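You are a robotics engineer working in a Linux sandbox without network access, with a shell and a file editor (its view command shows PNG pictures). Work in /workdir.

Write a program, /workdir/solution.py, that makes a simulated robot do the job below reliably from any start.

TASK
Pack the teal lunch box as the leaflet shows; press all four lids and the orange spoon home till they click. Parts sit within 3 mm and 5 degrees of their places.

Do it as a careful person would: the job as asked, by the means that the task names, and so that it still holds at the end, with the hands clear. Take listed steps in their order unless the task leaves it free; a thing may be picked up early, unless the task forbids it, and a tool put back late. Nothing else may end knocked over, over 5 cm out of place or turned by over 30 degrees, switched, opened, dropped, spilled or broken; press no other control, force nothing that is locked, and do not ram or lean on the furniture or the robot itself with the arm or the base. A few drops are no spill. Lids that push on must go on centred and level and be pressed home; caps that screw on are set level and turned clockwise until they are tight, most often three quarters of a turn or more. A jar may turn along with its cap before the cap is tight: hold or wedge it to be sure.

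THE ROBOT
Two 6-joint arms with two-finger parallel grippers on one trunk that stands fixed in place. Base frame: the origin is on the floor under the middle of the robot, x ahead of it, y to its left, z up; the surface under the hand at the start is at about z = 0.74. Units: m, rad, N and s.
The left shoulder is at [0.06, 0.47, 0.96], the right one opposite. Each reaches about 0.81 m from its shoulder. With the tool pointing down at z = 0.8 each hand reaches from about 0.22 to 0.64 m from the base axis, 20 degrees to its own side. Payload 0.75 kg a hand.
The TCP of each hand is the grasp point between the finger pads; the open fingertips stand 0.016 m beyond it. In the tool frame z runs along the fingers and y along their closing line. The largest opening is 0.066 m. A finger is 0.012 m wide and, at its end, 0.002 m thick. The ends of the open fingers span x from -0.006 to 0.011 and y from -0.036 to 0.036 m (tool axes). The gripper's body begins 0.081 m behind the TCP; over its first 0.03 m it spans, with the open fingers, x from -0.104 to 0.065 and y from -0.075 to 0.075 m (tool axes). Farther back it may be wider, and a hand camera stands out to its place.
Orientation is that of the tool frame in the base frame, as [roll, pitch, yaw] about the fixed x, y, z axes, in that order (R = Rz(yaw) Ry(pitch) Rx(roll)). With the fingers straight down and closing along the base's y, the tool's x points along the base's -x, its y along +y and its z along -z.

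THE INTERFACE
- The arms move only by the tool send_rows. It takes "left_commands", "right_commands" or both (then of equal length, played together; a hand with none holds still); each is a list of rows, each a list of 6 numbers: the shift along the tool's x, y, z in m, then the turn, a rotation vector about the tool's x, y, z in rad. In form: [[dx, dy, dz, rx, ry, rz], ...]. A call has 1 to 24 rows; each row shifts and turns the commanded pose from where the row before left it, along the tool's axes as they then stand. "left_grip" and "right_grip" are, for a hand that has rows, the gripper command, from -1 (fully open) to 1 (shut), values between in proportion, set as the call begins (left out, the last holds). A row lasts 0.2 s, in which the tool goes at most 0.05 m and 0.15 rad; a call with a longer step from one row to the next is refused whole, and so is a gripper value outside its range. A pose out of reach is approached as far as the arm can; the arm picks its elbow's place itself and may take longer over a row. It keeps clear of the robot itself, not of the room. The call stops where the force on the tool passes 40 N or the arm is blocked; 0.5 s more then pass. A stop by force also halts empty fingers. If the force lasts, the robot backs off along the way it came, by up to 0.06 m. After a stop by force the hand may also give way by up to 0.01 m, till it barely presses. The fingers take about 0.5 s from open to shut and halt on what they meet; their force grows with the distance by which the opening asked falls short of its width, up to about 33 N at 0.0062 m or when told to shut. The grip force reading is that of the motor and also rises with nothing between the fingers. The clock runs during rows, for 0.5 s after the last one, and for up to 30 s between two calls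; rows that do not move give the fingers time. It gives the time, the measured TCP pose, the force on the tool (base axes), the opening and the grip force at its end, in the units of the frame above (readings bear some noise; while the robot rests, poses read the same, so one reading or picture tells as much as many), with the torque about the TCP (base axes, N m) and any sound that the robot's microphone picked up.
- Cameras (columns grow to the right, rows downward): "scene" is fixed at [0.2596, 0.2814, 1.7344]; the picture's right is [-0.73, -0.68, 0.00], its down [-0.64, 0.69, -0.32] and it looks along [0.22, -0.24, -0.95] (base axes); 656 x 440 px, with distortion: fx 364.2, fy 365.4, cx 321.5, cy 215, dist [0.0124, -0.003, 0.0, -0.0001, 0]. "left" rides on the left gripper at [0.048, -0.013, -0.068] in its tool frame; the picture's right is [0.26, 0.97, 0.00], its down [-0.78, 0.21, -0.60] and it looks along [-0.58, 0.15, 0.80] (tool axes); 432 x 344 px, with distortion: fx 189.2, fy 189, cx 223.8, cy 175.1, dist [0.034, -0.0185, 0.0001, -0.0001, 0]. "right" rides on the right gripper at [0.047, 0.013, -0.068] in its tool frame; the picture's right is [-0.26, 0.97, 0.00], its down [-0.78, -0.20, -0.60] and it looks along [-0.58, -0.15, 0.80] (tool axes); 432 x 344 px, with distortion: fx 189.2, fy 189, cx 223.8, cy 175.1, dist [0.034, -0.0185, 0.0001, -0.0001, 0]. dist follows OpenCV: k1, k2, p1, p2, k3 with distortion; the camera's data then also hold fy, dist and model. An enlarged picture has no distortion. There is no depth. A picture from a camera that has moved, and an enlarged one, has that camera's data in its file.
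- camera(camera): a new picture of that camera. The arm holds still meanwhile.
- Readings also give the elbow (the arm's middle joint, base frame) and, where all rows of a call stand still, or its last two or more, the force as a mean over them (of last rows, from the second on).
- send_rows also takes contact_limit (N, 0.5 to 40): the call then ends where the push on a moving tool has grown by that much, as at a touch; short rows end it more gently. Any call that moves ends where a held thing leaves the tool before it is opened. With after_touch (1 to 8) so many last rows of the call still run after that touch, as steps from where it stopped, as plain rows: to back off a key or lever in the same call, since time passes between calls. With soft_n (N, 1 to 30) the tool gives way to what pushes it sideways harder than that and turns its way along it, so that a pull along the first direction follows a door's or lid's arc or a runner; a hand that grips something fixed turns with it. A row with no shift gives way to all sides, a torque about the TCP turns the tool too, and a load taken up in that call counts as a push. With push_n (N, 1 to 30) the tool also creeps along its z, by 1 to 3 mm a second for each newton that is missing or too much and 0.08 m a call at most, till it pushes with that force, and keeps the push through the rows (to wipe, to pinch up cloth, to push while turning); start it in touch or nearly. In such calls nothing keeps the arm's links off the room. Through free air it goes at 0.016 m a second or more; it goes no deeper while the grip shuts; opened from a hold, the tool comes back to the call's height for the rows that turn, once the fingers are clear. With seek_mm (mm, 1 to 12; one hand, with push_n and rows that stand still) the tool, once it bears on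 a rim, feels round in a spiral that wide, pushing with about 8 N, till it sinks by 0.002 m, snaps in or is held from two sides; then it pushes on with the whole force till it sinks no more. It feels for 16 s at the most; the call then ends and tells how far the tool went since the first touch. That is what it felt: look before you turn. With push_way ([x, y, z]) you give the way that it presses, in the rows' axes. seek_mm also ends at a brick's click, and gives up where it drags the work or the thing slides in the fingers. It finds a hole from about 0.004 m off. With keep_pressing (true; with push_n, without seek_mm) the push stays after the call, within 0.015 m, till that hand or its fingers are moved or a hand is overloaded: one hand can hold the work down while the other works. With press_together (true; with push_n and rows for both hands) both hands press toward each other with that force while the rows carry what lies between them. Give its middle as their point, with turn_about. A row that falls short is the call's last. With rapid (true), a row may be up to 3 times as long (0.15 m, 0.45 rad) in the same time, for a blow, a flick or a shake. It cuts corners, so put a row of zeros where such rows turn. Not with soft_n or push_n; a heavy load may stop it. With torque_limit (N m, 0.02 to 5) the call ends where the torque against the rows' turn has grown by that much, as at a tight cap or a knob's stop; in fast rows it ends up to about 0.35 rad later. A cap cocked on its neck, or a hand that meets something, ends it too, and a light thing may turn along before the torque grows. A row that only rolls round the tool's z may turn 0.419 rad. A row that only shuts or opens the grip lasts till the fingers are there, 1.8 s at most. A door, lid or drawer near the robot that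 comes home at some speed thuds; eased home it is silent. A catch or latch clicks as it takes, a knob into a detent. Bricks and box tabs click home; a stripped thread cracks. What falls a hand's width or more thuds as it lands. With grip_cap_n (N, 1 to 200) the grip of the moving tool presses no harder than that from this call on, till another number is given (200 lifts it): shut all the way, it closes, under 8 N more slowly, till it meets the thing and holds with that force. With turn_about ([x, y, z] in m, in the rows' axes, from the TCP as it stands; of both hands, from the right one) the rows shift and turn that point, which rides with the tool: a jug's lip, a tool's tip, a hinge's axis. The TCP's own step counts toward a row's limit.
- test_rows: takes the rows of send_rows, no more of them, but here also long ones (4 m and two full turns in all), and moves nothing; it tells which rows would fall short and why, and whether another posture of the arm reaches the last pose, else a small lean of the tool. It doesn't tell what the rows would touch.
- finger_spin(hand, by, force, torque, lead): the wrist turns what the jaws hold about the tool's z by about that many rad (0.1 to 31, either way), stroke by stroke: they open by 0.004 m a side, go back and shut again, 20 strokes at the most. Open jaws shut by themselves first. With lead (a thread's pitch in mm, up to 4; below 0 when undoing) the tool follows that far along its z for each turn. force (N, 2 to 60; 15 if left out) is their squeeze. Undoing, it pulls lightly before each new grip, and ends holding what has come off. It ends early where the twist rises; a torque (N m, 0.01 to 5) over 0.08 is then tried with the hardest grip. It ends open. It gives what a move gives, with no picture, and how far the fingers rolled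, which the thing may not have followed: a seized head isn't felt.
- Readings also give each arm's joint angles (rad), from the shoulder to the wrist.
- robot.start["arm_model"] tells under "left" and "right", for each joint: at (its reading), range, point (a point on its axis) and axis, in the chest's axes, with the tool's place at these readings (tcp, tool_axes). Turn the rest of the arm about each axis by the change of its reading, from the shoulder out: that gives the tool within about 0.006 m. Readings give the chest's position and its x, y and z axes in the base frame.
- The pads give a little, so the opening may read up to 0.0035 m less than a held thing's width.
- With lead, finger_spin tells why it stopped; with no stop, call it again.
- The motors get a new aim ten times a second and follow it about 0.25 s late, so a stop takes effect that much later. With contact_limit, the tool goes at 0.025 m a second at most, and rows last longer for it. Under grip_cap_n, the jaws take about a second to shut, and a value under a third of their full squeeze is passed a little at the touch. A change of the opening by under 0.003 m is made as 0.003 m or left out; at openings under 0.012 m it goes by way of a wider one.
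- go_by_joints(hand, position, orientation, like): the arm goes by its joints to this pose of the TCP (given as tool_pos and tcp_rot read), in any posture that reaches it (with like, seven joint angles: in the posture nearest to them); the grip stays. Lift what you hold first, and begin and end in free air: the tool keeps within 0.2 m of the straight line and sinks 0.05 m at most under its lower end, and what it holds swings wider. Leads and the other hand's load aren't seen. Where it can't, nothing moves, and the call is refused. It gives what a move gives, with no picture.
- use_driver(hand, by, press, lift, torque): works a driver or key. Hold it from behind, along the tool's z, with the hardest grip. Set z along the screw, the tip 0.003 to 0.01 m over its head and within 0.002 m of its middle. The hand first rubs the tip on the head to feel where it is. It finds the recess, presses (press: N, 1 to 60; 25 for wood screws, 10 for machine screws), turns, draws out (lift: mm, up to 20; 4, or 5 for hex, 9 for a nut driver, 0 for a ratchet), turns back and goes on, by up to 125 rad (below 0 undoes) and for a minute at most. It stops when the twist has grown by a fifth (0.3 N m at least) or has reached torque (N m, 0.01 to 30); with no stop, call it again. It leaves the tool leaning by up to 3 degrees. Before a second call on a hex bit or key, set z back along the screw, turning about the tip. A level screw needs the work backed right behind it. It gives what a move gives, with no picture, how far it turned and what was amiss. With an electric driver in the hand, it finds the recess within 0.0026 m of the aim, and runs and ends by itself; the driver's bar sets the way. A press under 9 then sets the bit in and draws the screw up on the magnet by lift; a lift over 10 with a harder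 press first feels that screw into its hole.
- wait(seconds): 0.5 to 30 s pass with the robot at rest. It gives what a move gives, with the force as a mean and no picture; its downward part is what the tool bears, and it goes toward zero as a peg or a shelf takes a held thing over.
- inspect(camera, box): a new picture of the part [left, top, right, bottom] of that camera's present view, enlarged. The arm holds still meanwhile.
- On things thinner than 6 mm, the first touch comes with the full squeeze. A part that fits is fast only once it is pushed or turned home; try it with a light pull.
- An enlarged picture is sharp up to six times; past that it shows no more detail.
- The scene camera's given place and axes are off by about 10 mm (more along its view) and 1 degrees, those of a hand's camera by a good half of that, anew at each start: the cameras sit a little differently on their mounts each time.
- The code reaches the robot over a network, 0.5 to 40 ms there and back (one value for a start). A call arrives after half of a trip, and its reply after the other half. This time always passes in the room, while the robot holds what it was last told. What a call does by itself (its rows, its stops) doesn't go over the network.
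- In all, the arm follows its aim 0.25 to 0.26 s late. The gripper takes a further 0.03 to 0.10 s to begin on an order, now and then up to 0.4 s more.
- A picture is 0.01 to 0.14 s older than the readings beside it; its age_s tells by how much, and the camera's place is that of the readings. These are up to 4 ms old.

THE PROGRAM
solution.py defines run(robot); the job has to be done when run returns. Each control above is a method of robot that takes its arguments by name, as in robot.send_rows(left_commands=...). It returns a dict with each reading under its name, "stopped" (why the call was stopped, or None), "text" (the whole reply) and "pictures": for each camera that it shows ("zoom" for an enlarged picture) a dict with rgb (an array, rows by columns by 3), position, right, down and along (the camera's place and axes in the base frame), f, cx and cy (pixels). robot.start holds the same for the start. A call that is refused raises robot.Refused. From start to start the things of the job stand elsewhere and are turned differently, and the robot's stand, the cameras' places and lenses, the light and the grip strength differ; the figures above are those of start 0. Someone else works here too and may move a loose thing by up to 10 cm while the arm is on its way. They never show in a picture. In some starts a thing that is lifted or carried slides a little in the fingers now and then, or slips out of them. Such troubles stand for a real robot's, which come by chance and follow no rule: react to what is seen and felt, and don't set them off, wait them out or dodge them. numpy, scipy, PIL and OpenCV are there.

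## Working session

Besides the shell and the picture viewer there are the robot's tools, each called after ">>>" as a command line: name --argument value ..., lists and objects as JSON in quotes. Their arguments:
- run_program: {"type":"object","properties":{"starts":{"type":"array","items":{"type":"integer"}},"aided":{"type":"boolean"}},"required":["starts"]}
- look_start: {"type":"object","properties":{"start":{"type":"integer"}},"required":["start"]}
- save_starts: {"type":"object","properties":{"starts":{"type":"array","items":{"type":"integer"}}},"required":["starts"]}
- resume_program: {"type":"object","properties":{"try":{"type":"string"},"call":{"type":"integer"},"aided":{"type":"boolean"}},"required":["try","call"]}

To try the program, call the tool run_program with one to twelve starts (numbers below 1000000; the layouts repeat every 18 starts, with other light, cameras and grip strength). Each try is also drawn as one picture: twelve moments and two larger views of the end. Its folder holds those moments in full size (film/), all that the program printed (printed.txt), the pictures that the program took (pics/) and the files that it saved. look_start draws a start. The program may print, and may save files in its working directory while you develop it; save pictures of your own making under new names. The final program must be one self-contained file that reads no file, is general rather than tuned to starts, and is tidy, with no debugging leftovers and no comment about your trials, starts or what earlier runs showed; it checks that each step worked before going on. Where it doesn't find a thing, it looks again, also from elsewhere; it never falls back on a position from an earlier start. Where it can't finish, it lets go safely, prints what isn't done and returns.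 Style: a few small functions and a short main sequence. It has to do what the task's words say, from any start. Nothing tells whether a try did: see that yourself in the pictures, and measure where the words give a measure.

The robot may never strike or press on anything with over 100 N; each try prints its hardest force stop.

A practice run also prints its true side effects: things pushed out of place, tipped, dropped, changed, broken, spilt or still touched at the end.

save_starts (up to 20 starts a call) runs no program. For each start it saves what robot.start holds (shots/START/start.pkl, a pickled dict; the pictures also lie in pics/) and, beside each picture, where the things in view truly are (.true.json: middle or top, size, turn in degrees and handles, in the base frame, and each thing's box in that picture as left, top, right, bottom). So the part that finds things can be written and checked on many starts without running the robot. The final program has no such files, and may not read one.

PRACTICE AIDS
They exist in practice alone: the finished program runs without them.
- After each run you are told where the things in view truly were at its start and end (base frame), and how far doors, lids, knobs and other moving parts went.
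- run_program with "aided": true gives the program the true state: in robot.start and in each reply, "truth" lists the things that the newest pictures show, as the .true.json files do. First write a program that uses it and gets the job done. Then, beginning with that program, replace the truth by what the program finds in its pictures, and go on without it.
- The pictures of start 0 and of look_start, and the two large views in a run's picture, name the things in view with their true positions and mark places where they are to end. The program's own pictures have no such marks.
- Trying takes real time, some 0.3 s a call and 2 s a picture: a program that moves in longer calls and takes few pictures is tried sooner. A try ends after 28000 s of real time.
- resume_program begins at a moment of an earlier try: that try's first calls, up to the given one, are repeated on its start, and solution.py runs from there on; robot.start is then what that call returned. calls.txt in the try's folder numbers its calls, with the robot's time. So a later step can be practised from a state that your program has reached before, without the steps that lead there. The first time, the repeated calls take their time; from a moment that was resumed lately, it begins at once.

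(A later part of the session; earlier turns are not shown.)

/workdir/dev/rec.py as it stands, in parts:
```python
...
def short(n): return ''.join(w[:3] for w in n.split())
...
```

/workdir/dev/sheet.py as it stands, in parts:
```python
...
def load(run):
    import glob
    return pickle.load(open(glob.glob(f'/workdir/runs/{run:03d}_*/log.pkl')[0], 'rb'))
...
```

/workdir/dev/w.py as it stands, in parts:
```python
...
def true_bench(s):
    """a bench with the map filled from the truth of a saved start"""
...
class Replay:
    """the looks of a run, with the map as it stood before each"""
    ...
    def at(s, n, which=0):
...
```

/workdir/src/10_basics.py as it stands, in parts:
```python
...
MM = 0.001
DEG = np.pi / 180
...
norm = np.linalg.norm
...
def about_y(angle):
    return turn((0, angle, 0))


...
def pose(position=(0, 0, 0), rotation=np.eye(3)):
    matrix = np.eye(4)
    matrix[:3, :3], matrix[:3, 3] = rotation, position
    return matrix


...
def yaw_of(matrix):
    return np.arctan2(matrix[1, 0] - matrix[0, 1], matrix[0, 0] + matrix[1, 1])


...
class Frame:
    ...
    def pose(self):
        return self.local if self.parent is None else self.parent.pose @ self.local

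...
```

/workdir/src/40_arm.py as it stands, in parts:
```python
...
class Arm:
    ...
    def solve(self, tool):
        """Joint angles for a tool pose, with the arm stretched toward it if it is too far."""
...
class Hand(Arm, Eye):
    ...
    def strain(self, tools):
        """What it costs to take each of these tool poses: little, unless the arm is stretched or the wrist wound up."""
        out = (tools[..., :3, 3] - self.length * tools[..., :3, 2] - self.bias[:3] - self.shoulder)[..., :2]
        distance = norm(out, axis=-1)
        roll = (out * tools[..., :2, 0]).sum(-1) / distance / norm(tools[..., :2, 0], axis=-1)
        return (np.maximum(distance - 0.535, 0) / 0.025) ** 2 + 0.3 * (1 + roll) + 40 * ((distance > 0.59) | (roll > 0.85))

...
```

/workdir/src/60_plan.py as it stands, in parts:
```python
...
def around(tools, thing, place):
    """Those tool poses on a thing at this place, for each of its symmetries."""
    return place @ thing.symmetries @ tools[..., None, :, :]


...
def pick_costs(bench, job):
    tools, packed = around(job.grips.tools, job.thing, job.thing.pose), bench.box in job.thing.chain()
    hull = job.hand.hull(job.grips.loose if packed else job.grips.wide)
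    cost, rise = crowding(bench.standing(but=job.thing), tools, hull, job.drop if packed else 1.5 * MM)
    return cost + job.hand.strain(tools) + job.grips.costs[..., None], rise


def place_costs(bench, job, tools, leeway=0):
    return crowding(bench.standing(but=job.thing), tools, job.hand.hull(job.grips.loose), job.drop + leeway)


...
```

```bash
cd /workdir; ./lg 018_start5 -q | cut -c1-170 | head -70; ./lg 018_start4 0 130 | grep -n -i "look\|seek" | cut -c1-150 | head -30; ls runs/018_start4 | head -50 | tr '\n' ' '
```

```text
21 choose_stand -> (array([520.6, 8.8]), -91, ('left', '[-75 -77.5 48] [0 0 0]', array([400.6, -39.2]), -85)) cpu 0.8
30 lower True [-1.4 1.6 -0.8 0.3 0.3 -0.4]
31 creep 1 [-0.5 0.6 -0.7]
36 find_again teal lunch box
39 fetch long divider
39 choose_grip -> ('[-20 0 31] [-12 0 180]', '[-12 0 180]') cpu 0.1
49 lower True [-3.1 -0.6 -4 0.2 1.1 0.5]
52 creep 3 [-0.2 0.1 0.4]
77 lower True [0.9 -0.2 2 -0.3 0.1 -0.5]
85 END long divider [3.7 0 0] true [-1 11.1 -2] yaw 0 tilt [0] map-true [-2.6 -0.4 0.4]
85 fetch short divider
85 choose_grip -> ('[0 0 31.9] [-24 -5 0]', '[-24 0 0]') cpu 0.1
96 lower True [1.3 -0.1 -0.1 -0.1 -0.4 0.3]
127 lower True [1.2 -0.6 3.8 -0.2 0.3 0]
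135 END short divider [0.9 0 0] true [5.2 -32.6 -2] yaw -90 tilt [0, 3] map-true [0.1 -0.5 0.4]
135 fetch foil burrito
135 choose_grip -> ('[0 0 16] [-12 0 0]', '[-12 -24 0]') cpu 0.1
147 lower True [1.6 -1.1 0.7 -0.1 0 0.3]
150 creep 3 [0.3 0.4 -1.3]
155 TROUBLE foil burrito: its place can't be reached as it is held
156 put_back foil burrito
169 lower True [1.4 0.1 0.4 0.5 0.4 0.5]
171 SLID [-0.4 0.9 2 0.3 -1.7 0.2]
174 creep 3 [3 -0.8 0.6]
175 lower True [2 -0.6 0.8 -0.8 0.2 0.2]
180 choose_stand -> (array([411.8, -36.4]), -84, None) cpu 0.5
180 fetch foil burrito
180 choose_grip -> ('[0 0 16] [-12 0 0]', '[-12 -24 0]') cpu 0.1
191 lower True [0.7 -0.5 0.2 0.2 0.2 0]
196 TROUBLE foil burrito: its place can't be reached as it is held
197 put_back foil burrito
212 lower True [1.1 0.1 -0.4 0.3 0.6 0.9]
215 creep 1 [-0.3 0.9 0.5]
216 lower True [1.7 0.3 1 -0.9 0.6 -0.3]
221 choose_stand -> (array([411.9, -36.7]), -84, None) cpu 0.4
221 fetch foil burrito
221 choose_grip -> ('[0 0 16] [-12 0 0]', '[-12 -24 0]') cpu 0.1
233 lower True [1.3 -1.5 0.9 0.3 0.6 0.2]
234 creep 1 [-0.2 -0.9 -0.4]
236 TROUBLE foil burrito: its place can't be reached as it is held
237 put_back foil burrito
249 lower True [-0.1 -0.5 0.8 0.3 0.6 0.6]
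254 creep 3 [1.1 0 0.8]
255 lower True [0.5 0.3 0 0.9 0.1 -0.1]
260 choose_stand -> (array([411.8, -36]), -84, None) cpu 0.5
260 fetch foil burrito
260 choose_grip -> ('[0 0 16] [-12 0 0]', '[-12 -24 0]') cpu 0.1
271 lower True [1.1 -1 0.6 0.3 0.1 0]
276 TROUBLE foil burrito: its place can't be reached as it is held
277 put_back foil burrito
292 lower True [3.3 0.1 0.7 0.7 -0.6 -0.8]
297 creep 3 [-0.8 -0.3 -0.7]
298 lower True [0.2 -1 2.6 0.7 0.4 -0.2]
303 choose_stand -> (array([411.7, -36.1]), -84, None) cpu 0.5
303 fetch foil burrito
303 choose_grip -> ('[0 0 16] [-12 0 0]', '[-12 -24 0]') cpu 0.1
313 lower True [2 -0.4 1.4 0.1 -0.1 0.2]
314 creep 1 [-1.7 0.4 0]
319 TROUBLE foil burrito: its place can't be reached as it is held
320 put_back foil burrito
333 lower True [3.3 -1.3 0.7 0.5 -0.4 -0.1]
338 creep 3 [0 -0.1 -1.1]
339 lower True [0.1 -0.1 1.4 0.3 0.6 0]
344 choose_stand -> (array([411.7 , -36.5]), -84, None) cpu 0.5
344 fetch foil burrito
344 choose_grip -> ('[0 0 16] [-12 -16 0]', '[-12 -24 0]') cpu 0.1
353 lower True [-0.5 0.4 -0.3 -0.1 0.7 0.1]
358 TROUBLE foil burrito: its place can't be reached as it is held
359 put_back foil burrito
359 Traceback (most recent call last):
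1:6 look s [0 0 0 0 0 0]
2:6 look s [0.1 0.3 0 -0.1 0 0] tealunbox:.90/98
3:6 seek -> True cpu 1.3
4:8 look l [-26.8 9.9 3.7 -1.9 0.8 0.6] tealunbox:.81/152
5:10 look r [-26 2.8 2.8 -1.8 -1.9 3.1] tealunbox:.75/164
6:11 look s [0.2 0 -0.9 0 0 -0.1] tealunbox:.77/113
7:11 look s [0 0.1 -1.6 0 0 0] tealunbox:.75/113
8:11 seek -> True cpu 1.8
9:12 look s [0 0.1 -0.1 0 0 0] tealunbox:.87/122
10:12 seek -> True cpu 2
11:13 look s [0 -0.1 -0.6 0 0 0] tealunbox:.80/67
12:13 look s [0 0.1 -0.2 0 0 0] tealunbox:.78/67
13:13 seek -> True cpu 1.3
14:14 look s [0 0.1 -0.7 0 0 0] tealunbox:.78/51
15:14 look s [0 0 -0.8 0 0 0] tealunbox:.78/51
16:17 look r [4.9 -1.2 -2.6 2.5 2.7 2.6] tealunbox:.78/68
17:17 look r [-0.1 -0.1 0.1 0 0 0] tealunbox:.78/68
18:19 look r [-5.1 0.1 -1.9 0.2 0.2 -0.1] tealunbox:.67/77
19:21 look r [-0.5 -3 1.7 -2.1 -0.3 -0.4] tealunbox:.70/24
20:23 look r [1.5 -2.5 0.8 0.5 0.9 0.1] tealunbox:.65/48
21:23 seek -> False cpu 9.5
22:25 look r [0.5 -1.4 -0.5 0.1 0 0.7] tealunbox:.77/177
23:26 look s [-0.1 0 1.1 0 0 0] tealunbox:.83/100
24:26 seek -> True cpu 1.4
25:27 look l [-0.5 0.1 -3 0.2 0.3 0.2] tealunbox:.85/167
26:28 look r [0.3 -0.2 -0.3 0 0 -0.2] tealunbox:.75/194
28:31 look l [30 -0.5 5.7 -0.3 1.4 0.8] tealunbox:.74/62
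29:36 look l [-0.3 -0.2 -0.2 -0.3 0.2 -0.1] tealunbox:.54/55
34:50 look s [0.2 0.1 0.2 0 0 -0.1]
35:50 look s [0 0 0.1 0 0 0] tealunbox:.74/93
calls.txt film film.png log.pkl log.txt pics printed.txt solution.py states.pkl v0006s.jpg v0008l.jpg v0010r.jpg v0011s.jpg v0012s.jpg v0013s.jpg v0014s.jpg v0017r.jpg v0019r.jpg v0021r.jpg v0023r.jpg v0025r.jpg v0026s.jpg v0027l.jpg v0028r.jpg v0031l.jpg v0036l.jpg v0050s.jpg v0053r.jpg v0061r.jpg v0075l.jpg v0075r.jpg v0080l.jpg v0080r.jpg v0088l.jpg v0088r.jpg v0091l.jpg v0091r.jpg v0102l.jpg v0102r.jpg v0108l.jpg v0108r.jpg 
```

```bash
cd /workdir; ./p <<'EOF'
from w import *
R=Replay('018_start4')
print(R.L[0][2]['chest position'], R.L[0][2]['arm_model']['left']['point'][1])
for e in R.S:
    if 20<e[0]<62:
        st=e[-1]; print(e[0], e[2], 'box', st['frames'][0][0][:3,3]/MM, 'biasL', st['hands'][0]['bias']/U, round(st['hands'][0]['doubt'],2), 'biasR', st['hands'][1]['bias']/U)
EOF
./show 018_start4 2 31l 36l
```

```text
[0.0002, 0.0001, 0.96] [0.06, 0.47, 0.0]
21 ['right'] box [472.61 153.81 740.  ] biasL [-26.81   9.93   3.68  -1.85   0.78   0.63] 0.0 biasR [-26.38   1.56  -1.49   1.02   0.87   5.63]
23 ['right'] box [472.61 153.81 740.  ] biasL [-26.81   9.93   3.68  -1.85   0.78   0.63] 0.0 biasR [-26.38   1.56  -1.49   1.02   0.87   5.63]
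25 ['right'] box [472.61 153.81 740.  ] biasL [-26.81   9.93   3.68  -1.85   0.78   0.63] 0.0 biasR [-26.02   2.8    2.78  -1.79  -1.93   3.1 ]
26 ['scene'] box [472.74 154.46 740.  ] biasL [-26.81   9.93   3.68  -1.85   0.78   0.63] 0.0 biasR [-25.5    1.42   2.26  -1.66  -1.97   3.83]
27 ['left'] box [472.77 154.13 740.  ] biasL [-26.81   9.93   3.68  -1.85   0.78   0.63] 0.0 biasR [-25.5    1.42   2.26  -1.66  -1.97   3.83]
28 ['right'] box [474.47 153.   740.  ] biasL [-27.34  10.07   0.66  -1.67   1.09   0.81] 0.0 biasR [-25.5    1.42   2.26  -1.66  -1.97   3.83]
31 ['left'] box [474.41 153.31 740.  ] biasL [-27.34  10.07   0.66  -1.67   1.09   0.81] 1 biasR [-25.17   1.21   1.99  -1.69  -2.     3.57]
36 ['left'] box [474.65 149.57 740.  ] biasL [ 2.69  9.59  6.33 -1.93  2.46  1.6 ] 0.15 biasR [-25.17   1.21   1.99  -1.69  -2.     3.57]
50 ['scene'] box [332.38 133.26 740.  ] biasL [-26.81   9.93   3.68  -1.85   0.78   0.63] 1 biasR [-25.17   1.21   1.99  -1.69  -2.     3.57]
50 ['scene'] box [302.82 128.99 740.  ] biasL [-26.81   9.93   3.68  -1.85   0.78   0.63] 1 biasR [-25.17   1.21   1.99  -1.69  -2.     3.57]
53 ['right'] box [302.81 128.99 740.  ] biasL [-26.81   9.93   3.68  -1.85   0.78   0.63] 1 biasR [-25.17   1.21   1.99  -1.69  -2.     3.57]
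61 ['right'] box [302.81 128.99 740.  ] biasL [-26.81   9.93   3.68  -1.85   0.78   0.63] 1 biasR [-24.52   2.29   3.24   0.87  -1.79   4.47]
```

View /workdir/pics/a.png

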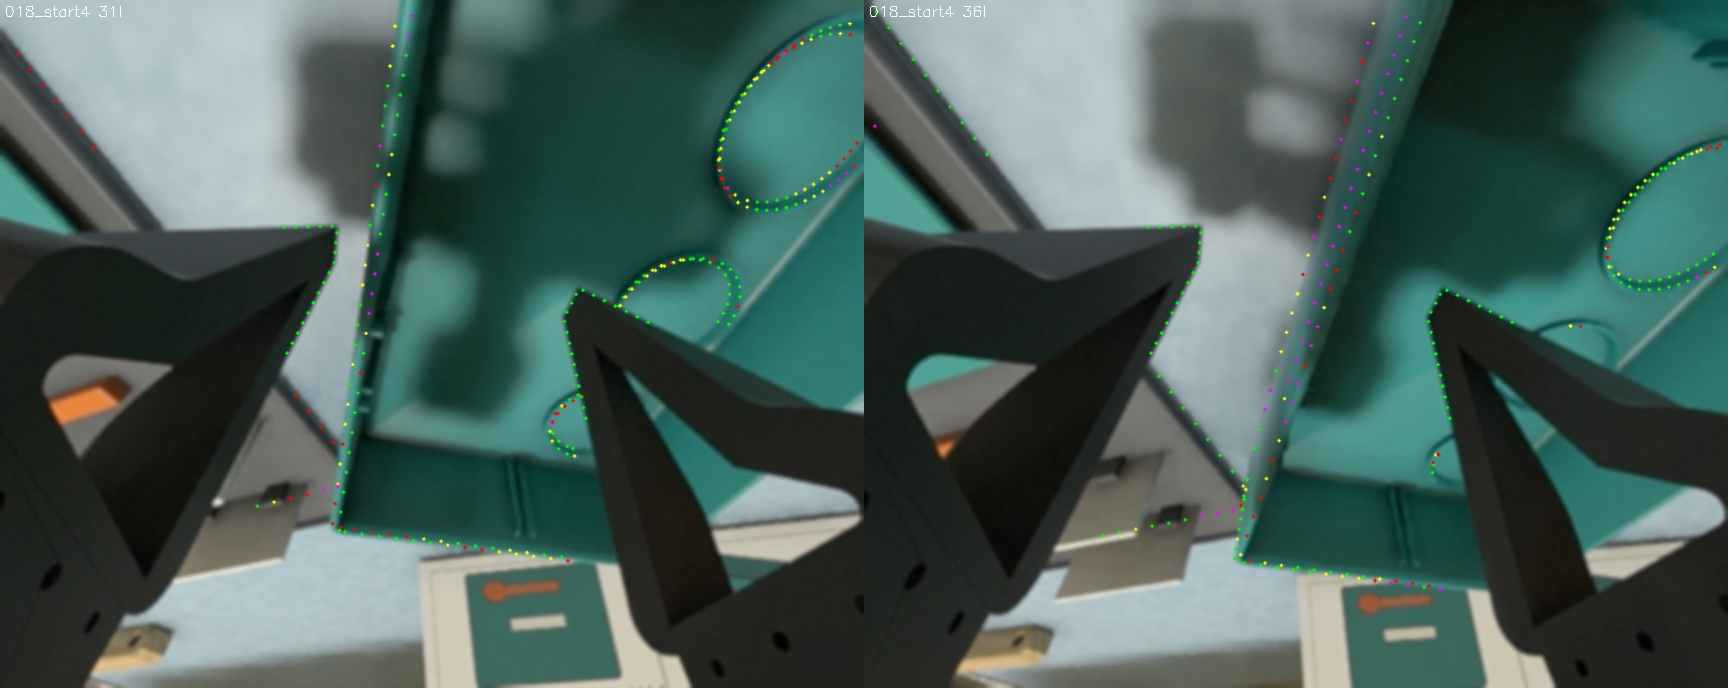

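```bash
cd /workdir; ./p <<'EOF'
import pickle,glob,numpy as np
for run in sorted(glob.glob('runs/018_*')):
    L=pickle.load(open(run+'/log.pkl','rb')); last={}
    for n,x in enumerate(L):
        for t in x[2].get('truth') or []:
            if t['name'] in('short divider','foil burrito'): continue
            c=np.array(t['centre']); 
            if t['name'] in last and np.linalg.norm(c-last[t['name']][1])>0.004 and (x[3] or '')!=t['name']: print(run[-8:],last[t['name']][0],n,x[3],t['name'],((c-last[t['name']][1])*1000).round(), t['yaw']-last[t['name']][2])
            last[t['name']]=(n,c,t['yaw'])
EOF
```

```text
_start12 21 22 None teal lunch box [-113.  -20.    0.] 1.0
_start15 30 31 None teal lunch box [-79. -51.   0.] 6.0
8_start2 27 28 None teal lunch box [-102.  -15.    0.] -4.0
8_start3 32 33 long divider teal lunch box [-112.  -24.    0.] 8.0
8_start3 108 109 short divider lunch box lid [-2. -1.  4.] -1.0
8_start3 108 109 short divider orange spoon [-2. -3. 10.] -1.0
8_start3 109 110 short divider lunch box lid [ 0. -2. -4.] -1.0
8_start3 109 110 short divider orange spoon [  6.  -2. -10.] 2.0
8_start4 28 29 long divider teal lunch box [-30.  -8.   0.] 1.0
8_start4 41 42 long divider teal lunch box [-122.  -13.    1.] -47.0
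8_start4 42 43 long divider teal lunch box [-20.  -1.   0.] -7.0
8_start5 31 32 long divider teal lunch box [-112.  -47.    0.] 7.0
8_start7 25 26 long divider teal lunch box [-65.  39.   0.] -20.0
```

```bash
cd /workdir; ./p <<'EOF'
from w import *
R=Replay('018_start4')
tr={}
for x in R.L[0][2]['truth']: tr.setdefault(x['name'],[]).append(x)
for n in (28,31,36,50,53,61,108):
    b,jobs,P,f,l=R.at(n)
    print(n,[ (short(t.name), (t.pose[:2,3]/MM).round(), round(yaw_of(t.pose)/DEG)) for t in (b.box,*b.trays,jobs[0].thing,jobs[1].thing,jobs[2].thing)])
h=b.right
for j in jobs[1:3]:
    c,r=pick_costs(b,j); print(c.min(), c.min((1,2)).round(0))
    tools=around(j.grips.held,j.thing,j.place); print(place_costs(b,j,tools)[0].min((1,2)).round(0), h.strain(tools).min((1,2)).round(0), h.bias/U)
EOF
```

```text
28 [('tealunbox', array([474., 153.]), -35), ('boa', array([415., 415.]), -91), ('tra', array([ 394., -134.]), -88), ('londiv', array([ 474., -132.]), -88), ('shodiv', array([ 538., -189.]), -88), ('shodiv', array([ 529., -189.]), 92)]
31 [('tealunbox', array([474., 153.]), -34), ('boa', array([413., 416.]), -90), ('tra', array([ 394., -134.]), -88), ('londiv', array([ 474., -132.]), -88), ('shodiv', array([ 538., -189.]), -88), ('shodiv', array([ 529., -189.]), 92)]
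36 [('tealunbox', array([475., 150.]), -32), ('boa', array([413., 416.]), -90), ('tra', array([ 394., -134.]), -88), ('londiv', array([ 474., -132.]), -88), ('shodiv', array([ 538., -189.]), -88), ('shodiv', array([ 529., -189.]), 92)]
50 [('tealunbox', array([332., 133.]), -87), ('boa', array([413., 416.]), -90), ('tra', array([ 394., -133.]), -88), ('londiv', array([ 475., -131.]), -88), ('shodiv', array([ 539., -188.]), -88), ('shodiv', array([ 530., -188.]), 92)]
53 [('tealunbox', array([303., 129.]), -87), ('boa', array([411., 416.]), -90), ('tra', array([ 394., -134.]), -88), ('londiv', array([ 474., -132.]), -89), ('shodiv', array([ 539., -190.]), -88), ('shodiv', array([ 530., -190.]), 92)]
61 [('tealunbox', array([303., 129.]), -87), ('boa', array([411., 415.]), -90), ('tra', array([ 395., -134.]), -88), ('londiv', array([ 475., -133.]), -89), ('shodiv', array([ 539., -190.]), -88), ('shodiv', array([ 531., -192.]), 92)]
108 [('tealunbox', array([304., 129.]), -86), ('boa', array([411., 415.]), -90), ('tra', array([ 394., -132.]), -88), ('londiv', array([318., 129.]), -86), ('shodiv', array([ 539., -187.]), -88), ('shodiv', array([ 530., -189.]), 92)]
245.99125478067222 [270. 247. 246. 246. 246. 270. 247. 246. 246. 246. 249. 248. 247. 247. 247. 249. 247. 246. 247. 247. 249. 247. 246. 247. 247. 249. 248. 247. 247. 247. 249. 250. 249. 248. 248. 249. 247. 247. 247. 248. 249. 247. 247.
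 247. 248. 249. 250. 249. 248. 248.]
[0. 0. 0. 0. 0. 0. 0. 0. 0. 0. 0. 0. 0. 0. 0. 0. 0. 0. 0. 0. 0. 0. 0. 0. 0. 0. 0. 0. 0. 0. 0. 0. 0. 0. 0. 0. 1. 1. 1. 1. 0. 1. 1. 1. 1. 0. 0. 0. 0. 0.] [56. 51. 48. 46.  5. 56. 51. 48. 46.  5. 54. 53. 49. 46. 45. 55. 50. 47.  5.  4. 55. 50. 47.  5.  4. 54. 53. 49. 46. 45. 52. 55. 50. 47. 46. 53. 49. 46.  4.  4. 53. 49. 46.  4.  4. 52. 55. 50. 47. 46.] [-24.33   1.07   0.66   1.82  -1.64   4.36]
203.4441698720416 [204. 204. 203. 204. 204. 204. 204. 203. 204. 204. 205. 204. 204. 204. 204. 205. 204. 204. 204. 226. 205. 204. 204. 204. 226. 205. 204. 204. 204. 204. 206. 205. 205. 205. 205. 206. 205. 205. 205. 227. 206. 205. 205.
 205. 227. 206. 205. 205. 205. 205.]
[0. 0. 0. 0. 0. 0. 0. 0. 0. 0. 0. 0. 0. 0. 0. 0. 0. 0. 0. 0. 0. 0. 0. 0. 0. 0. 0. 0. 0. 0. 0. 0. 0. 0. 0. 0. 0. 1. 1. 1. 0. 0. 1. 1. 1. 0. 0. 0. 0. 0.] [48.  5.  3.  1.  1. 48.  5.  3.  1.  1. 47. 46.  3.  2.  1. 47.  4.  2.  1.  1. 47.  4.  2.  1.  1. 47. 46.  3.  2.  1. 46. 47.  4.  2.  2. 46.  3.  2.  1.  1. 46.  3.  2.  1.  1. 46. 47.  4.  2.  2.] [-24.33   1.07   0.66   1.82  -1.64   4.36]
```

```bash
cd /workdir; ./show 018_start4 3 14s 17r 19r 21r 23r 26s
```

```text
(no output)
```

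View /workdir/pics/a.png

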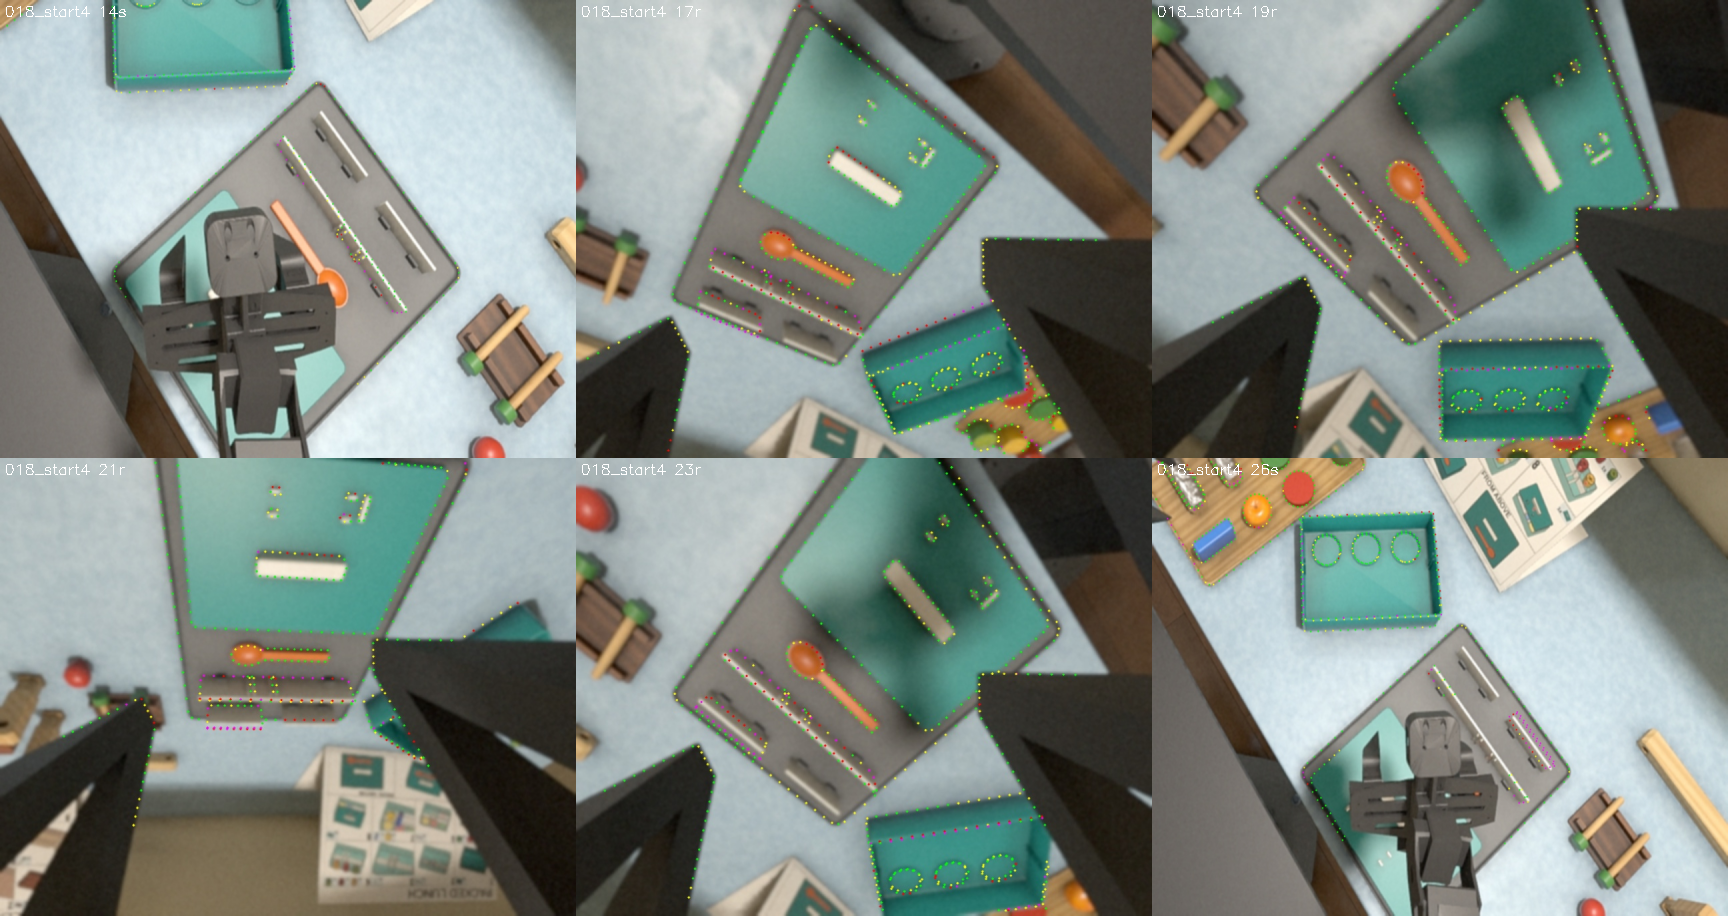

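```bash
cd /workdir; ls shots | tr '\n' ' '; ./p <<'EOF'
from w import *
b,jobs=true_bench(3); h=b.right
print(h.upper,h.fore,h.length,h.bend,h.limits)
for d in (0.56,0.58,0.59,0.6,0.605):
    for z in (0.92,0.96):
        t=pose(h.shoulder*(1,1,0)+(d,0,z-h.length),about_y(np.pi)); print(d,z,h.solve(t))
for s in range(18):
    try: b,jobs=true_bench(s)
    except Exception as e: print(s,'-'); continue
    h=b.right; out=[]
    for j in jobs[1:3]:
        T=around(j.grips.tools,j.thing,j.thing.pose)
        d=norm((T[...,:3,3]-h.length*T[...,:3,2]-h.shoulder)[...,:2],axis=-1)
        out.append((d.min((0,2))[[0,1,2,3,4,5,6]]*1000).round())
    print(s,*out)
EOF
```

```text
0 1 10 11 12 13 14 15 16 17 2 3 4 5 6 7 8 9 0.3058769196915648 0.2999914998795799 0.19975770323068895 0.19588752837001233 [[-3.05 -1.82  0.03 -3.05 -1.83 -3.05]
 [ 3.05  1.22  3.11  3.05  2.2   3.05]]
0.56 0.92 [0.   1.06 0.97 0.   1.11 0.  ]
0.56 0.96 [0.   0.99 0.98 0.   1.18 0.  ]
0.58 0.92 [0.   1.16 0.77 0.   1.21 0.  ]
0.58 0.96 [0.   1.08 0.78 0.   1.27 0.  ]
0.59 0.92 [0.   1.23 0.63 0.   1.28 0.  ]
0.59 0.96 [0.   1.15 0.65 0.   1.34 0.  ]
0.6 0.92 [0.   1.32 0.44 0.   1.38 0.  ]
0.6 0.96 [0.   1.24 0.47 0.   1.43 0.  ]
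0.605 0.92 [0.   1.44 0.2  0.   1.5  0.  ]
0.605 0.96 [0.   1.32 0.3  0.   1.52 0.  ]
0 [538. 546. 524. 528. 509. 508. 491.] [535. 519. 517. 501. 499. 479. 477.]
1 [510. 523. 496. 506. 482. 485. 464.] [510. 495. 492. 477. 474. 455. 452.]
2 [511. 524. 497. 531. 484. 512. 468.] [494. 499. 480. 481. 464. 460. 445.]
3 [613. 627. 600. 637. 587. 619. 572.] [587. 601. 573. 584. 559. 563. 541.]
4 [542. 555. 529. 568. 517. 563. 502.] [509. 522. 495. 518. 481. 498. 465.]
5 [569. 576. 556. 558. 540. 537. 522.] [567. 551. 549. 532. 531. 510. 509.]
6 [513. 526. 499. 523. 485. 504. 469.] [504. 499. 488. 481. 471. 460. 451.]
7 [532. 545. 518. 527. 504. 507. 486.] [529. 515. 511. 496. 493. 474. 472.]
8 [567. 580. 554. 593. 541. 576. 525.] [541. 555. 527. 539. 514. 519. 496.]
9 [516. 530. 503. 521. 489. 501. 472.] [511. 502. 494. 483. 476. 462. 456.]
10 [501. 515. 487. 515. 474. 495. 458.] [490. 488. 475. 470. 458. 449. 438.]
11 [502. 515. 488. 510. 474. 490. 458.] [495. 487. 478. 469. 461. 448. 441.]
12 [520. 533. 506. 530. 492. 511. 476.] [511. 507. 495. 489. 478. 467. 458.]
13 [592. 606. 579. 604. 565. 585. 549.] [577. 578. 563. 560. 547. 539. 527.]
14 [522. 536. 508. 522. 494. 502. 477.] [519. 507. 502. 489. 484. 467. 463.]
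15 [499. 513. 485. 513. 472. 494. 456.] [487. 485. 471. 467. 455. 446. 435.]
16 [564. 577. 551. 590. 539. 589. 524.] [525. 538. 511. 539. 498. 520. 482.]
17 [509. 523. 496. 528. 482. 509. 466.] [494. 497. 479. 479. 464. 458. 444.]
```

```bash
cd /workdir; ./p <<'EOF'
import pickle,glob,numpy as np
np.set_printoptions(precision=1,suppress=True)
for run,lo,hi in (('018_start7',175,213),('018_start5',144,182)):
    L=pickle.load(open('runs/'+run+'/log.pkl','rb')); last=None
    for n in range(lo,hi):
        x=L[n]; T=x[2].get('truth') or []
        B=[t for t in T if t['name']=='foil burrito']; box=[t for t in T if 'teal' in t['name']]
        s=' '.join(f"{np.array(t['centre'])*1000} y{t['yaw']} t{t.get('tilt')}" for t in B)
        if s!=last: print(n,x[0][:4],x[1].get('left_grip'),x[2].get('left_grip_width'),x[2].get('left_grip_force'),s)
        last=s
    print(B[0], box)
EOF
./show 018_start7 2 199l 199r 211l 211r
```

```text
175 send -0.41124260355029585 0.047 0.0 [394. 283. 762.] y-85.0 t2 [319. 277. 762.] y-85.0 t2
178 send 1.0 0.0346 6.1 [394. 283. 762.] y-85.0 t2 [320. 277. 762.] y-86.0 t2
179 send None 0.0346 5.7 [394. 283. 762.] y-85.0 t2 [323. 277. 790.] y-85.0 t3
180 send None 0.0346 6.3 [394. 283. 762.] y-85.0 t2 [348. -10. 825.] y-2.0 t21
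183 send None 0.0346 5.9 [394. 283. 762.] y-85.0 t2 [351. -19. 823.] y-1.0 t22
184 send None 0.0346 5.4 [394. 283. 762.] y-85.0 t2 [354. -21. 812.] y-2.0 t22
187 send None 0.0346 5.9 [394. 283. 762.] y-85.0 t2 [352. -23. 815.] y-2.0 t22
188 send None 0.0346 5.7 [394. 283. 762.] y-85.0 t2 [351. -21. 817.] y-1.0 t22
191 send None 0.0346 6.2 [394. 283. 762.] y-85.0 t2 [351. -21. 808.] y-2.0 t22
192 send None 0.0346 5.5 [394. 283. 762.] y-85.0 t2 [353. -24. 799.] y-2.0 t22
193 send None 0.0346 6.0 [394. 283. 762.] y-85.0 t2 [354. -26. 792.] y-2.0 t22
194 send None 0.0346 5.9 [394. 283. 762.] y-85.0 t2 [352. -24. 782.] y-2.0 t22
195 send None 0.0346 5.8 [394. 283. 762.] y-85.0 t2 [350. -25. 772.] y-2.0 t21
196 send None 0.0346 5.9 [394. 283. 762.] y-85.0 t2 [349. -28. 763.] y-2.0 t21
199 send None 0.0346 5.8 [394. 283. 762.] y-85.0 t2 [351. -31. 766.] y-2.0 t22
200 send None 0.0346 5.6 [394. 283. 762.] y-85.0 t2 [348. -28. 763.] y-2.0 t21
201 send None 0.0346 5.9 [394. 283. 762.] y-85.0 t2 [352. -30. 767.] y-1.0 t22
202 send None 0.0346 6.5 [394. 283. 762.] y-85.0 t2 [352. -30. 763.] y-1.0 t22
205 send None 0.0346 5.9 [394. 283. 762.] y-85.0 t2 [352. -29. 763.] y-1.0 t22
206 send -0.17455621301775145 0.0385 0.0 [394. 283. 762.] y-85.0 t2 [352. -30. 763.] y-1.0 t17
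207 send None 0.0385 0.0 [394. 283. 762.] y-85.0 t2 [352. -32. 762.] y-2.0 t11
{'name': 'foil burrito', 'centre': [0.394, 0.283, 0.762], 'size': [0.104, 0.036, 0.036], 'yaw': -85.0, 'tilt': 2, 'foot_top_z': [0.743, 0.781]} [{'name': 'teal lunch box', 'centre': [0.406, 0.024, 0.769], 'size': [0.228, 0.158, 0.058], 'yaw': -2.0, 'tilt': 0, 'foot_top_z': [0.74, 0.798]}]
144 insp None None None [450. 305. 762.] y-90.0 t0 [388. 301. 762.] y-74.0 t0
148 send None 0.0464 0.1 [449. 305. 762.] y-90.0 t2 [389. 301. 762.] y-74.0 t2
150 send 1.0 0.0346 6.0 [452. 304. 762.] y-90.0 t2 [389. 301. 762.] y-74.0 t2
151 send None 0.0346 5.8 [452. 305. 786.] y-90.0 t2 [389. 301. 762.] y-74.0 t2
152 send None 0.0346 6.1 [360.   9. 831.] y-85.0 t25 [389. 301. 762.] y-74.0 t2
155 send None 0.0346 6.1 [363.  11. 836.] y-84.0 t25 [389. 301. 762.] y-74.0 t2
156 send None 0.0346 5.9 [451. 306. 807.] y-89.0 t25 [389. 301. 762.] y-74.0 t2
159 send None 0.0346 6.3 [450. 305. 793.] y-90.0 t24 [389. 301. 762.] y-74.0 t2
160 send None 0.0346 5.9 [450. 303. 782.] y-90.0 t24 [389. 301. 762.] y-74.0 t2
163 send None 0.0346 5.7 [450. 305. 793.] y-90.0 t24 [389. 301. 762.] y-74.0 t2
164 send None 0.0346 5.6 [451. 305. 784.] y-90.0 t25 [389. 301. 762.] y-74.0 t2
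167 send None 0.0346 5.7 [452. 305. 774.] y-90.0 t25 [389. 301. 762.] y-74.0 t2
168 send None 0.0346 5.6 [452. 305. 765.] y-90.0 t25 [389. 301. 762.] y-74.0 t2
171 send None 0.0346 5.2 [450. 305. 763.] y-91.0 t25 [389. 301. 762.] y-74.0 t2
172 send None 0.0346 6.0 [449. 305. 764.] y-91.0 t25 [389. 301. 762.] y-74.0 t2
173 send None 0.0346 5.9 [454. 304. 767.] y-91.0 t24 [389. 301. 762.] y-74.0 t2
174 send None 0.0346 5.1 [453. 305. 763.] y-91.0 t24 [389. 301. 762.] y-74.0 t2
177 send None 0.0346 5.8 [453. 305. 763.] y-90.0 t24 [389. 301. 762.] y-74.0 t2
178 send -0.17455621301775145 0.0385 0.4 [452. 305. 763.] y-90.0 t20 [389. 301. 762.] y-74.0 t2
179 send None 0.0385 0.0 [446. 305. 762.] y-90.0 t2 [389. 301. 762.] y-74.0 t2
{'name': 'foil burrito', 'centre': [0.446, 0.305, 0.762], 'size': [0.104, 0.036, 0.036], 'yaw': -90.0, 'tilt': 2, 'foot_top_z': [0.743, 0.781]} [{'name': 'teal lunch box', 'centre': [0.411, -0.039, 0.769], 'size': [0.228, 0.158, 0.058], 'yaw': -85.0, 'tilt': 0, 'foot_top_z': [0.74, 0.798]}]
```

View /workdir/pics/a.png

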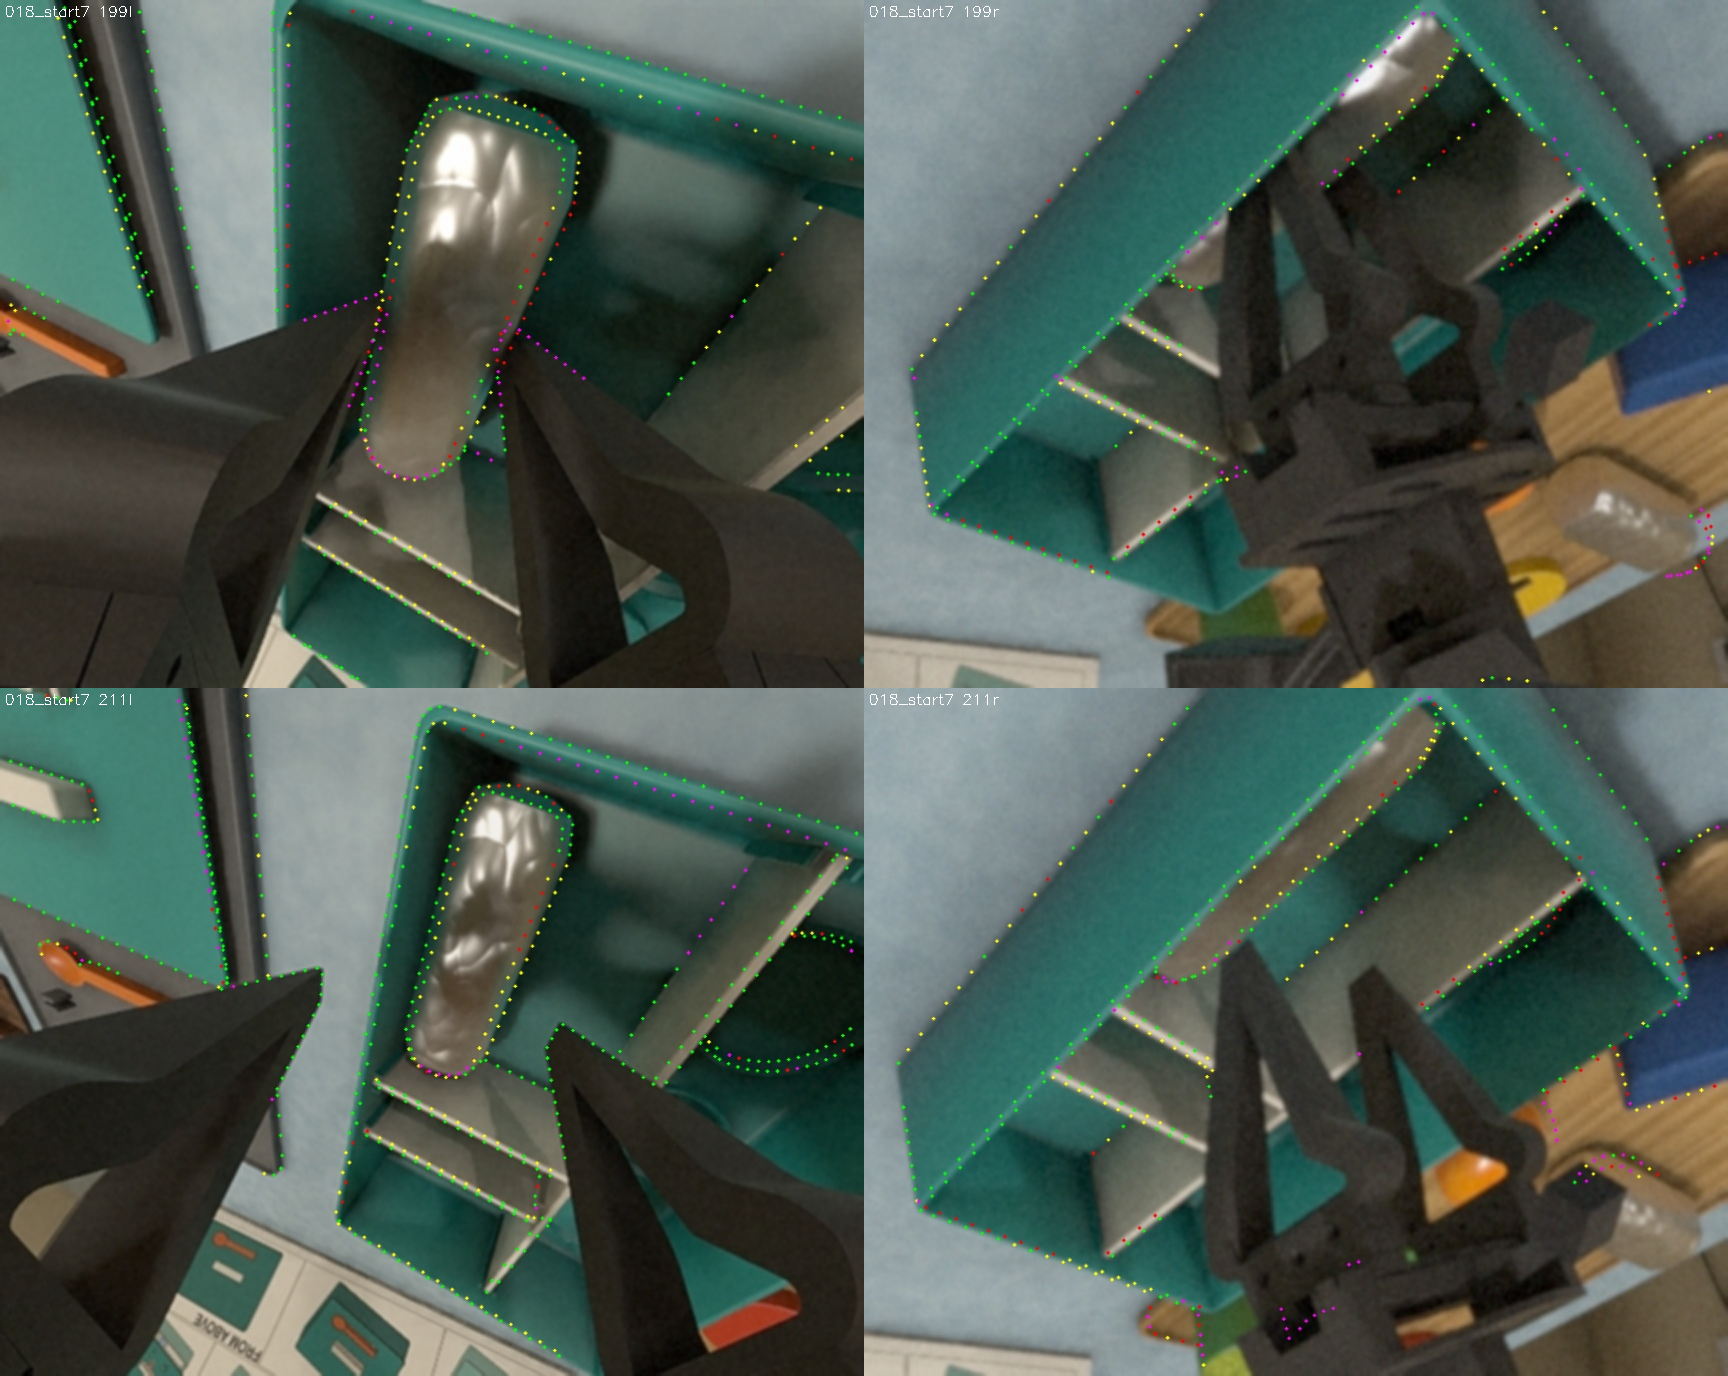

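```bash
cd /workdir; ./p <<'EOF'
import pickle,glob,numpy as np
np.set_printoptions(precision=1,suppress=True,linewidth=200)
for run,lo,hi in (('018_start2',188,197),('018_start2',271,278),('018_start15',141,148)):
    L=pickle.load(open('runs/'+run+'/log.pkl','rb')); q0=None
    for n in range(lo,hi):
        x=L[n]
        if x[0]!='send_rows': continue
        T=x[2].get('truth') or []; B=[t for t in T if 'spoon' in t['name']]
        q=np.delete(x[2]['right_joint angles'],2); q0=q if q0 is None else q0
        print(n,len(x[1]['right_commands']),np.array(x[2]['right_tool_pos'])*1000,(q-q0)*1000,x[2]['right_force'],[np.array(t['centre'])*1000 for t in B])
    print()
EOF
./lg 018_start2 175 200 -v | cut -c1-200; ./lg 018_start2 50 72| cut -c1-200
```

```text
188 10 [320.1  26.  836. ] [0. 0. 0. 0. 0. 0.] [-1.9, -2.9, 0.4] [array([322.,   5., 819.])]
191 2 [320.1  28.2 829.8] [  2.  14.   0.   4. -17.   0.] [-0.8, -2.3, 6.0] [array([322.,   7., 813.])]
192 1 [320.2  29.  829.5] [  2.  14.   0.   6. -22.   2.] [-2.4, -3.6, 11.1] [array([322.,   7., 812.])]
195 2 [320.1  29.5 829.4] [  2.  14.   2.   7. -24.   2.] [-1.2, -0.6, 2.8] [array([322.,   8., 812.])]
196 2 [320.   29.5 829.4] [  4.  14.   0.   6. -24.   2.] [-2.1, -1.9, 5.9] [array([322.,   8., 812.])]

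271 11 [321.2  20.9 835.7] [0. 0. 0. 0. 0. 0.] [-1.4, -3.0, 0.9] [array([322.,   2., 818.])]
274 2 [320.2  24.7 829.6] [  3.  17.  -7.   0. -14.   2.] [-2.4, -2.4, 1.7] [array([322.,   6., 811.])]
275 1 [320.3  25.2 827.8] [  5.  17.  -1.   2. -24.   0.] [-0.6, -1.8, 14.5] [array([322.,   6., 810.])]

141 10 [412.7 -10.4 830.4] [0. 0. 0. 0. 0. 0.] [-2.7, -4.2, 0.6] [array([399., -16., 817.])]
144 2 [413.8  -8.  826.6] [  0.  16. -15.   0.  -2.  -2.] [-3.2, -4.7, 4.2] [array([400., -13., 813.])]
147 2 [413.9  -7.9 826.5] [  0.  18. -17.   4.   0.  -2.] [1.2, 2.2, 5.5] [array([400., -13., 813.])]

176 look l [-0.3 0.2 -0.1 0 -0.1 0] r [0.8 -1.2 -1.7 0.2 -0.3 -0.1] tealunbox:.66/15 oraspo:.82/106
176 in hand [25.1 0.4 15.6] [179.9 11.6 0.8] in box [16.9 -50.9 92.2 -0.1 0.4 -0.1] true [16.2 -50.6 68] yaw -0 tilt [0] map-true [1 -0.3 0.2]
176 choose_seat -> (0, np.float64(0)) cpu 0
178 swoop [0.4 0.9 -0.4 0.3 0 0.3] dq [-0.8 0.6 0.6 4 -5.7 -8.1]
180 look l [-0.2 -0.5 -0.4 0 -0.1 0.1] r [0.5 -0.7 0 -0.1 0.1 0] tealunbox:.75/13 oraspo:.86/98
180 in hand [24.9 0.4 15.8] [179.3 11.4 0.7] in box [19.7 -49.5 74.9 -0.6 0.5 0.6] true [19.3 -49.7 51] yaw -0 tilt [0] map-true [0.7 0.3 -0.1]
184 swoop [0.1 1.7 -1.1 -0.1 0.2 0.1] dq [0.2 10 -15.2 3 9.4 -2.1]
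186 swoop [0.6 -0.3 -0.8 0.3 -0.1 0.1] dq [-1.7 -3.6 10.1 2.3 -12.6 -5.5]
188 swoop [-0.5 0.4 0.7 0.4 0 0.2] dq [-0.1 -4.6 6.6 4.6 -7 -5.3]
189 swoop [-0.1 -0.7 -0.2 0.1 0 0.1] dq [-1.1 -3 6.5 2.8 -4.5 -4.7]
191 look l [0.8 -0.6 -0.6 -0.1 0.2 0.1] r [-0.3 -0.2 -0.2 0 0.1 0] tealunbox:.78/13 oraspo:.85/95
191 in hand [25 0.3 15.7] [178.9 11.4 0.3] in box [20.7 -50.3 73.7 -0.5 0 0.5] true [20.3 -49.7 50] yaw 1 tilt [1] map-true [0.6 -0.5 -0.3]
193 lower False [0.1 2.9 7.4 0.6 0.5 -0.2]
195 look l [0.2 -0.2 -0.1 0 0 0] r [0.4 -0.6 0.3 0 0 0.1] tealunbox:.80/13 oraspo:.87/95
195 in hand [24.9 0.3 16.1] [178.6 11.1 0.4] in box [17.8 -50 66.8 -0.8 0.9 0.3] true [18.3 -49.7 43] yaw -0 tilt [1] map-true [-0.2 -0.3 -0.2]
50 grip r 0 -> 15.3 33.2
51 deliver lunch box lid
53 look l [-1 -1.5 0.8 0.4 0.3 -0.1] s [-0.3 0 -1.9 0 0 0] tealunbox:.88/278 lunboxlid:.61/129
53 choose_seat -> (0, np.float64(0)) cpu 0
57 look l [0 0 0 0 0 0] r [-0.4 3.9 -0.9 0 0.7 0.5] s [0 0 0 0 0 0] tealunbox:.52/73 lunboxlid:.66/455
57  in box [1.9 -0.1 66.2 -0.3 -1.1 0.4] tilt [1] map-true [-1.4 -0.9 0.8]
57 choose_seat -> (0, np.float64(0)) cpu 0
63 look l [0 0 0 0 0 0] r [-1 -0.8 -0.3 0.1 -0.1 -0.1] s [0 0 0 0 0 0] tealunbox:.39/66 lunboxlid:.70/465
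63  in box [0.5 0.8 61 0 0.4 -0.8] tilt [0] map-true [-0.5 -2.2 0.6]
68 look l [0 0 0 0 0 0] r [0 -1 -0.6 0.1 -0.1 -0.2] s [0 0 0 0 0 0] tealunbox:.17/46 lunboxlid:.70/468
68  in box [0.7 0.2 59.1 0.1 0.2 -0.2] tilt [0] map-true [0.6 -1.8 -0.3]
68 TROUBLE lunch box lid: the teal lunch box is not where it was
70 take_stock
71 find_again teal lunch box
72 look s [-0.5 -0.5 0.5 0 0 -0.1] lunboxlid:.88/37
72 look s [-0.1 -0.1 0.1 0 0 0] tealunbox:.79/77 lunboxlid:.83/37
72 seek -> True cpu 1.8
```

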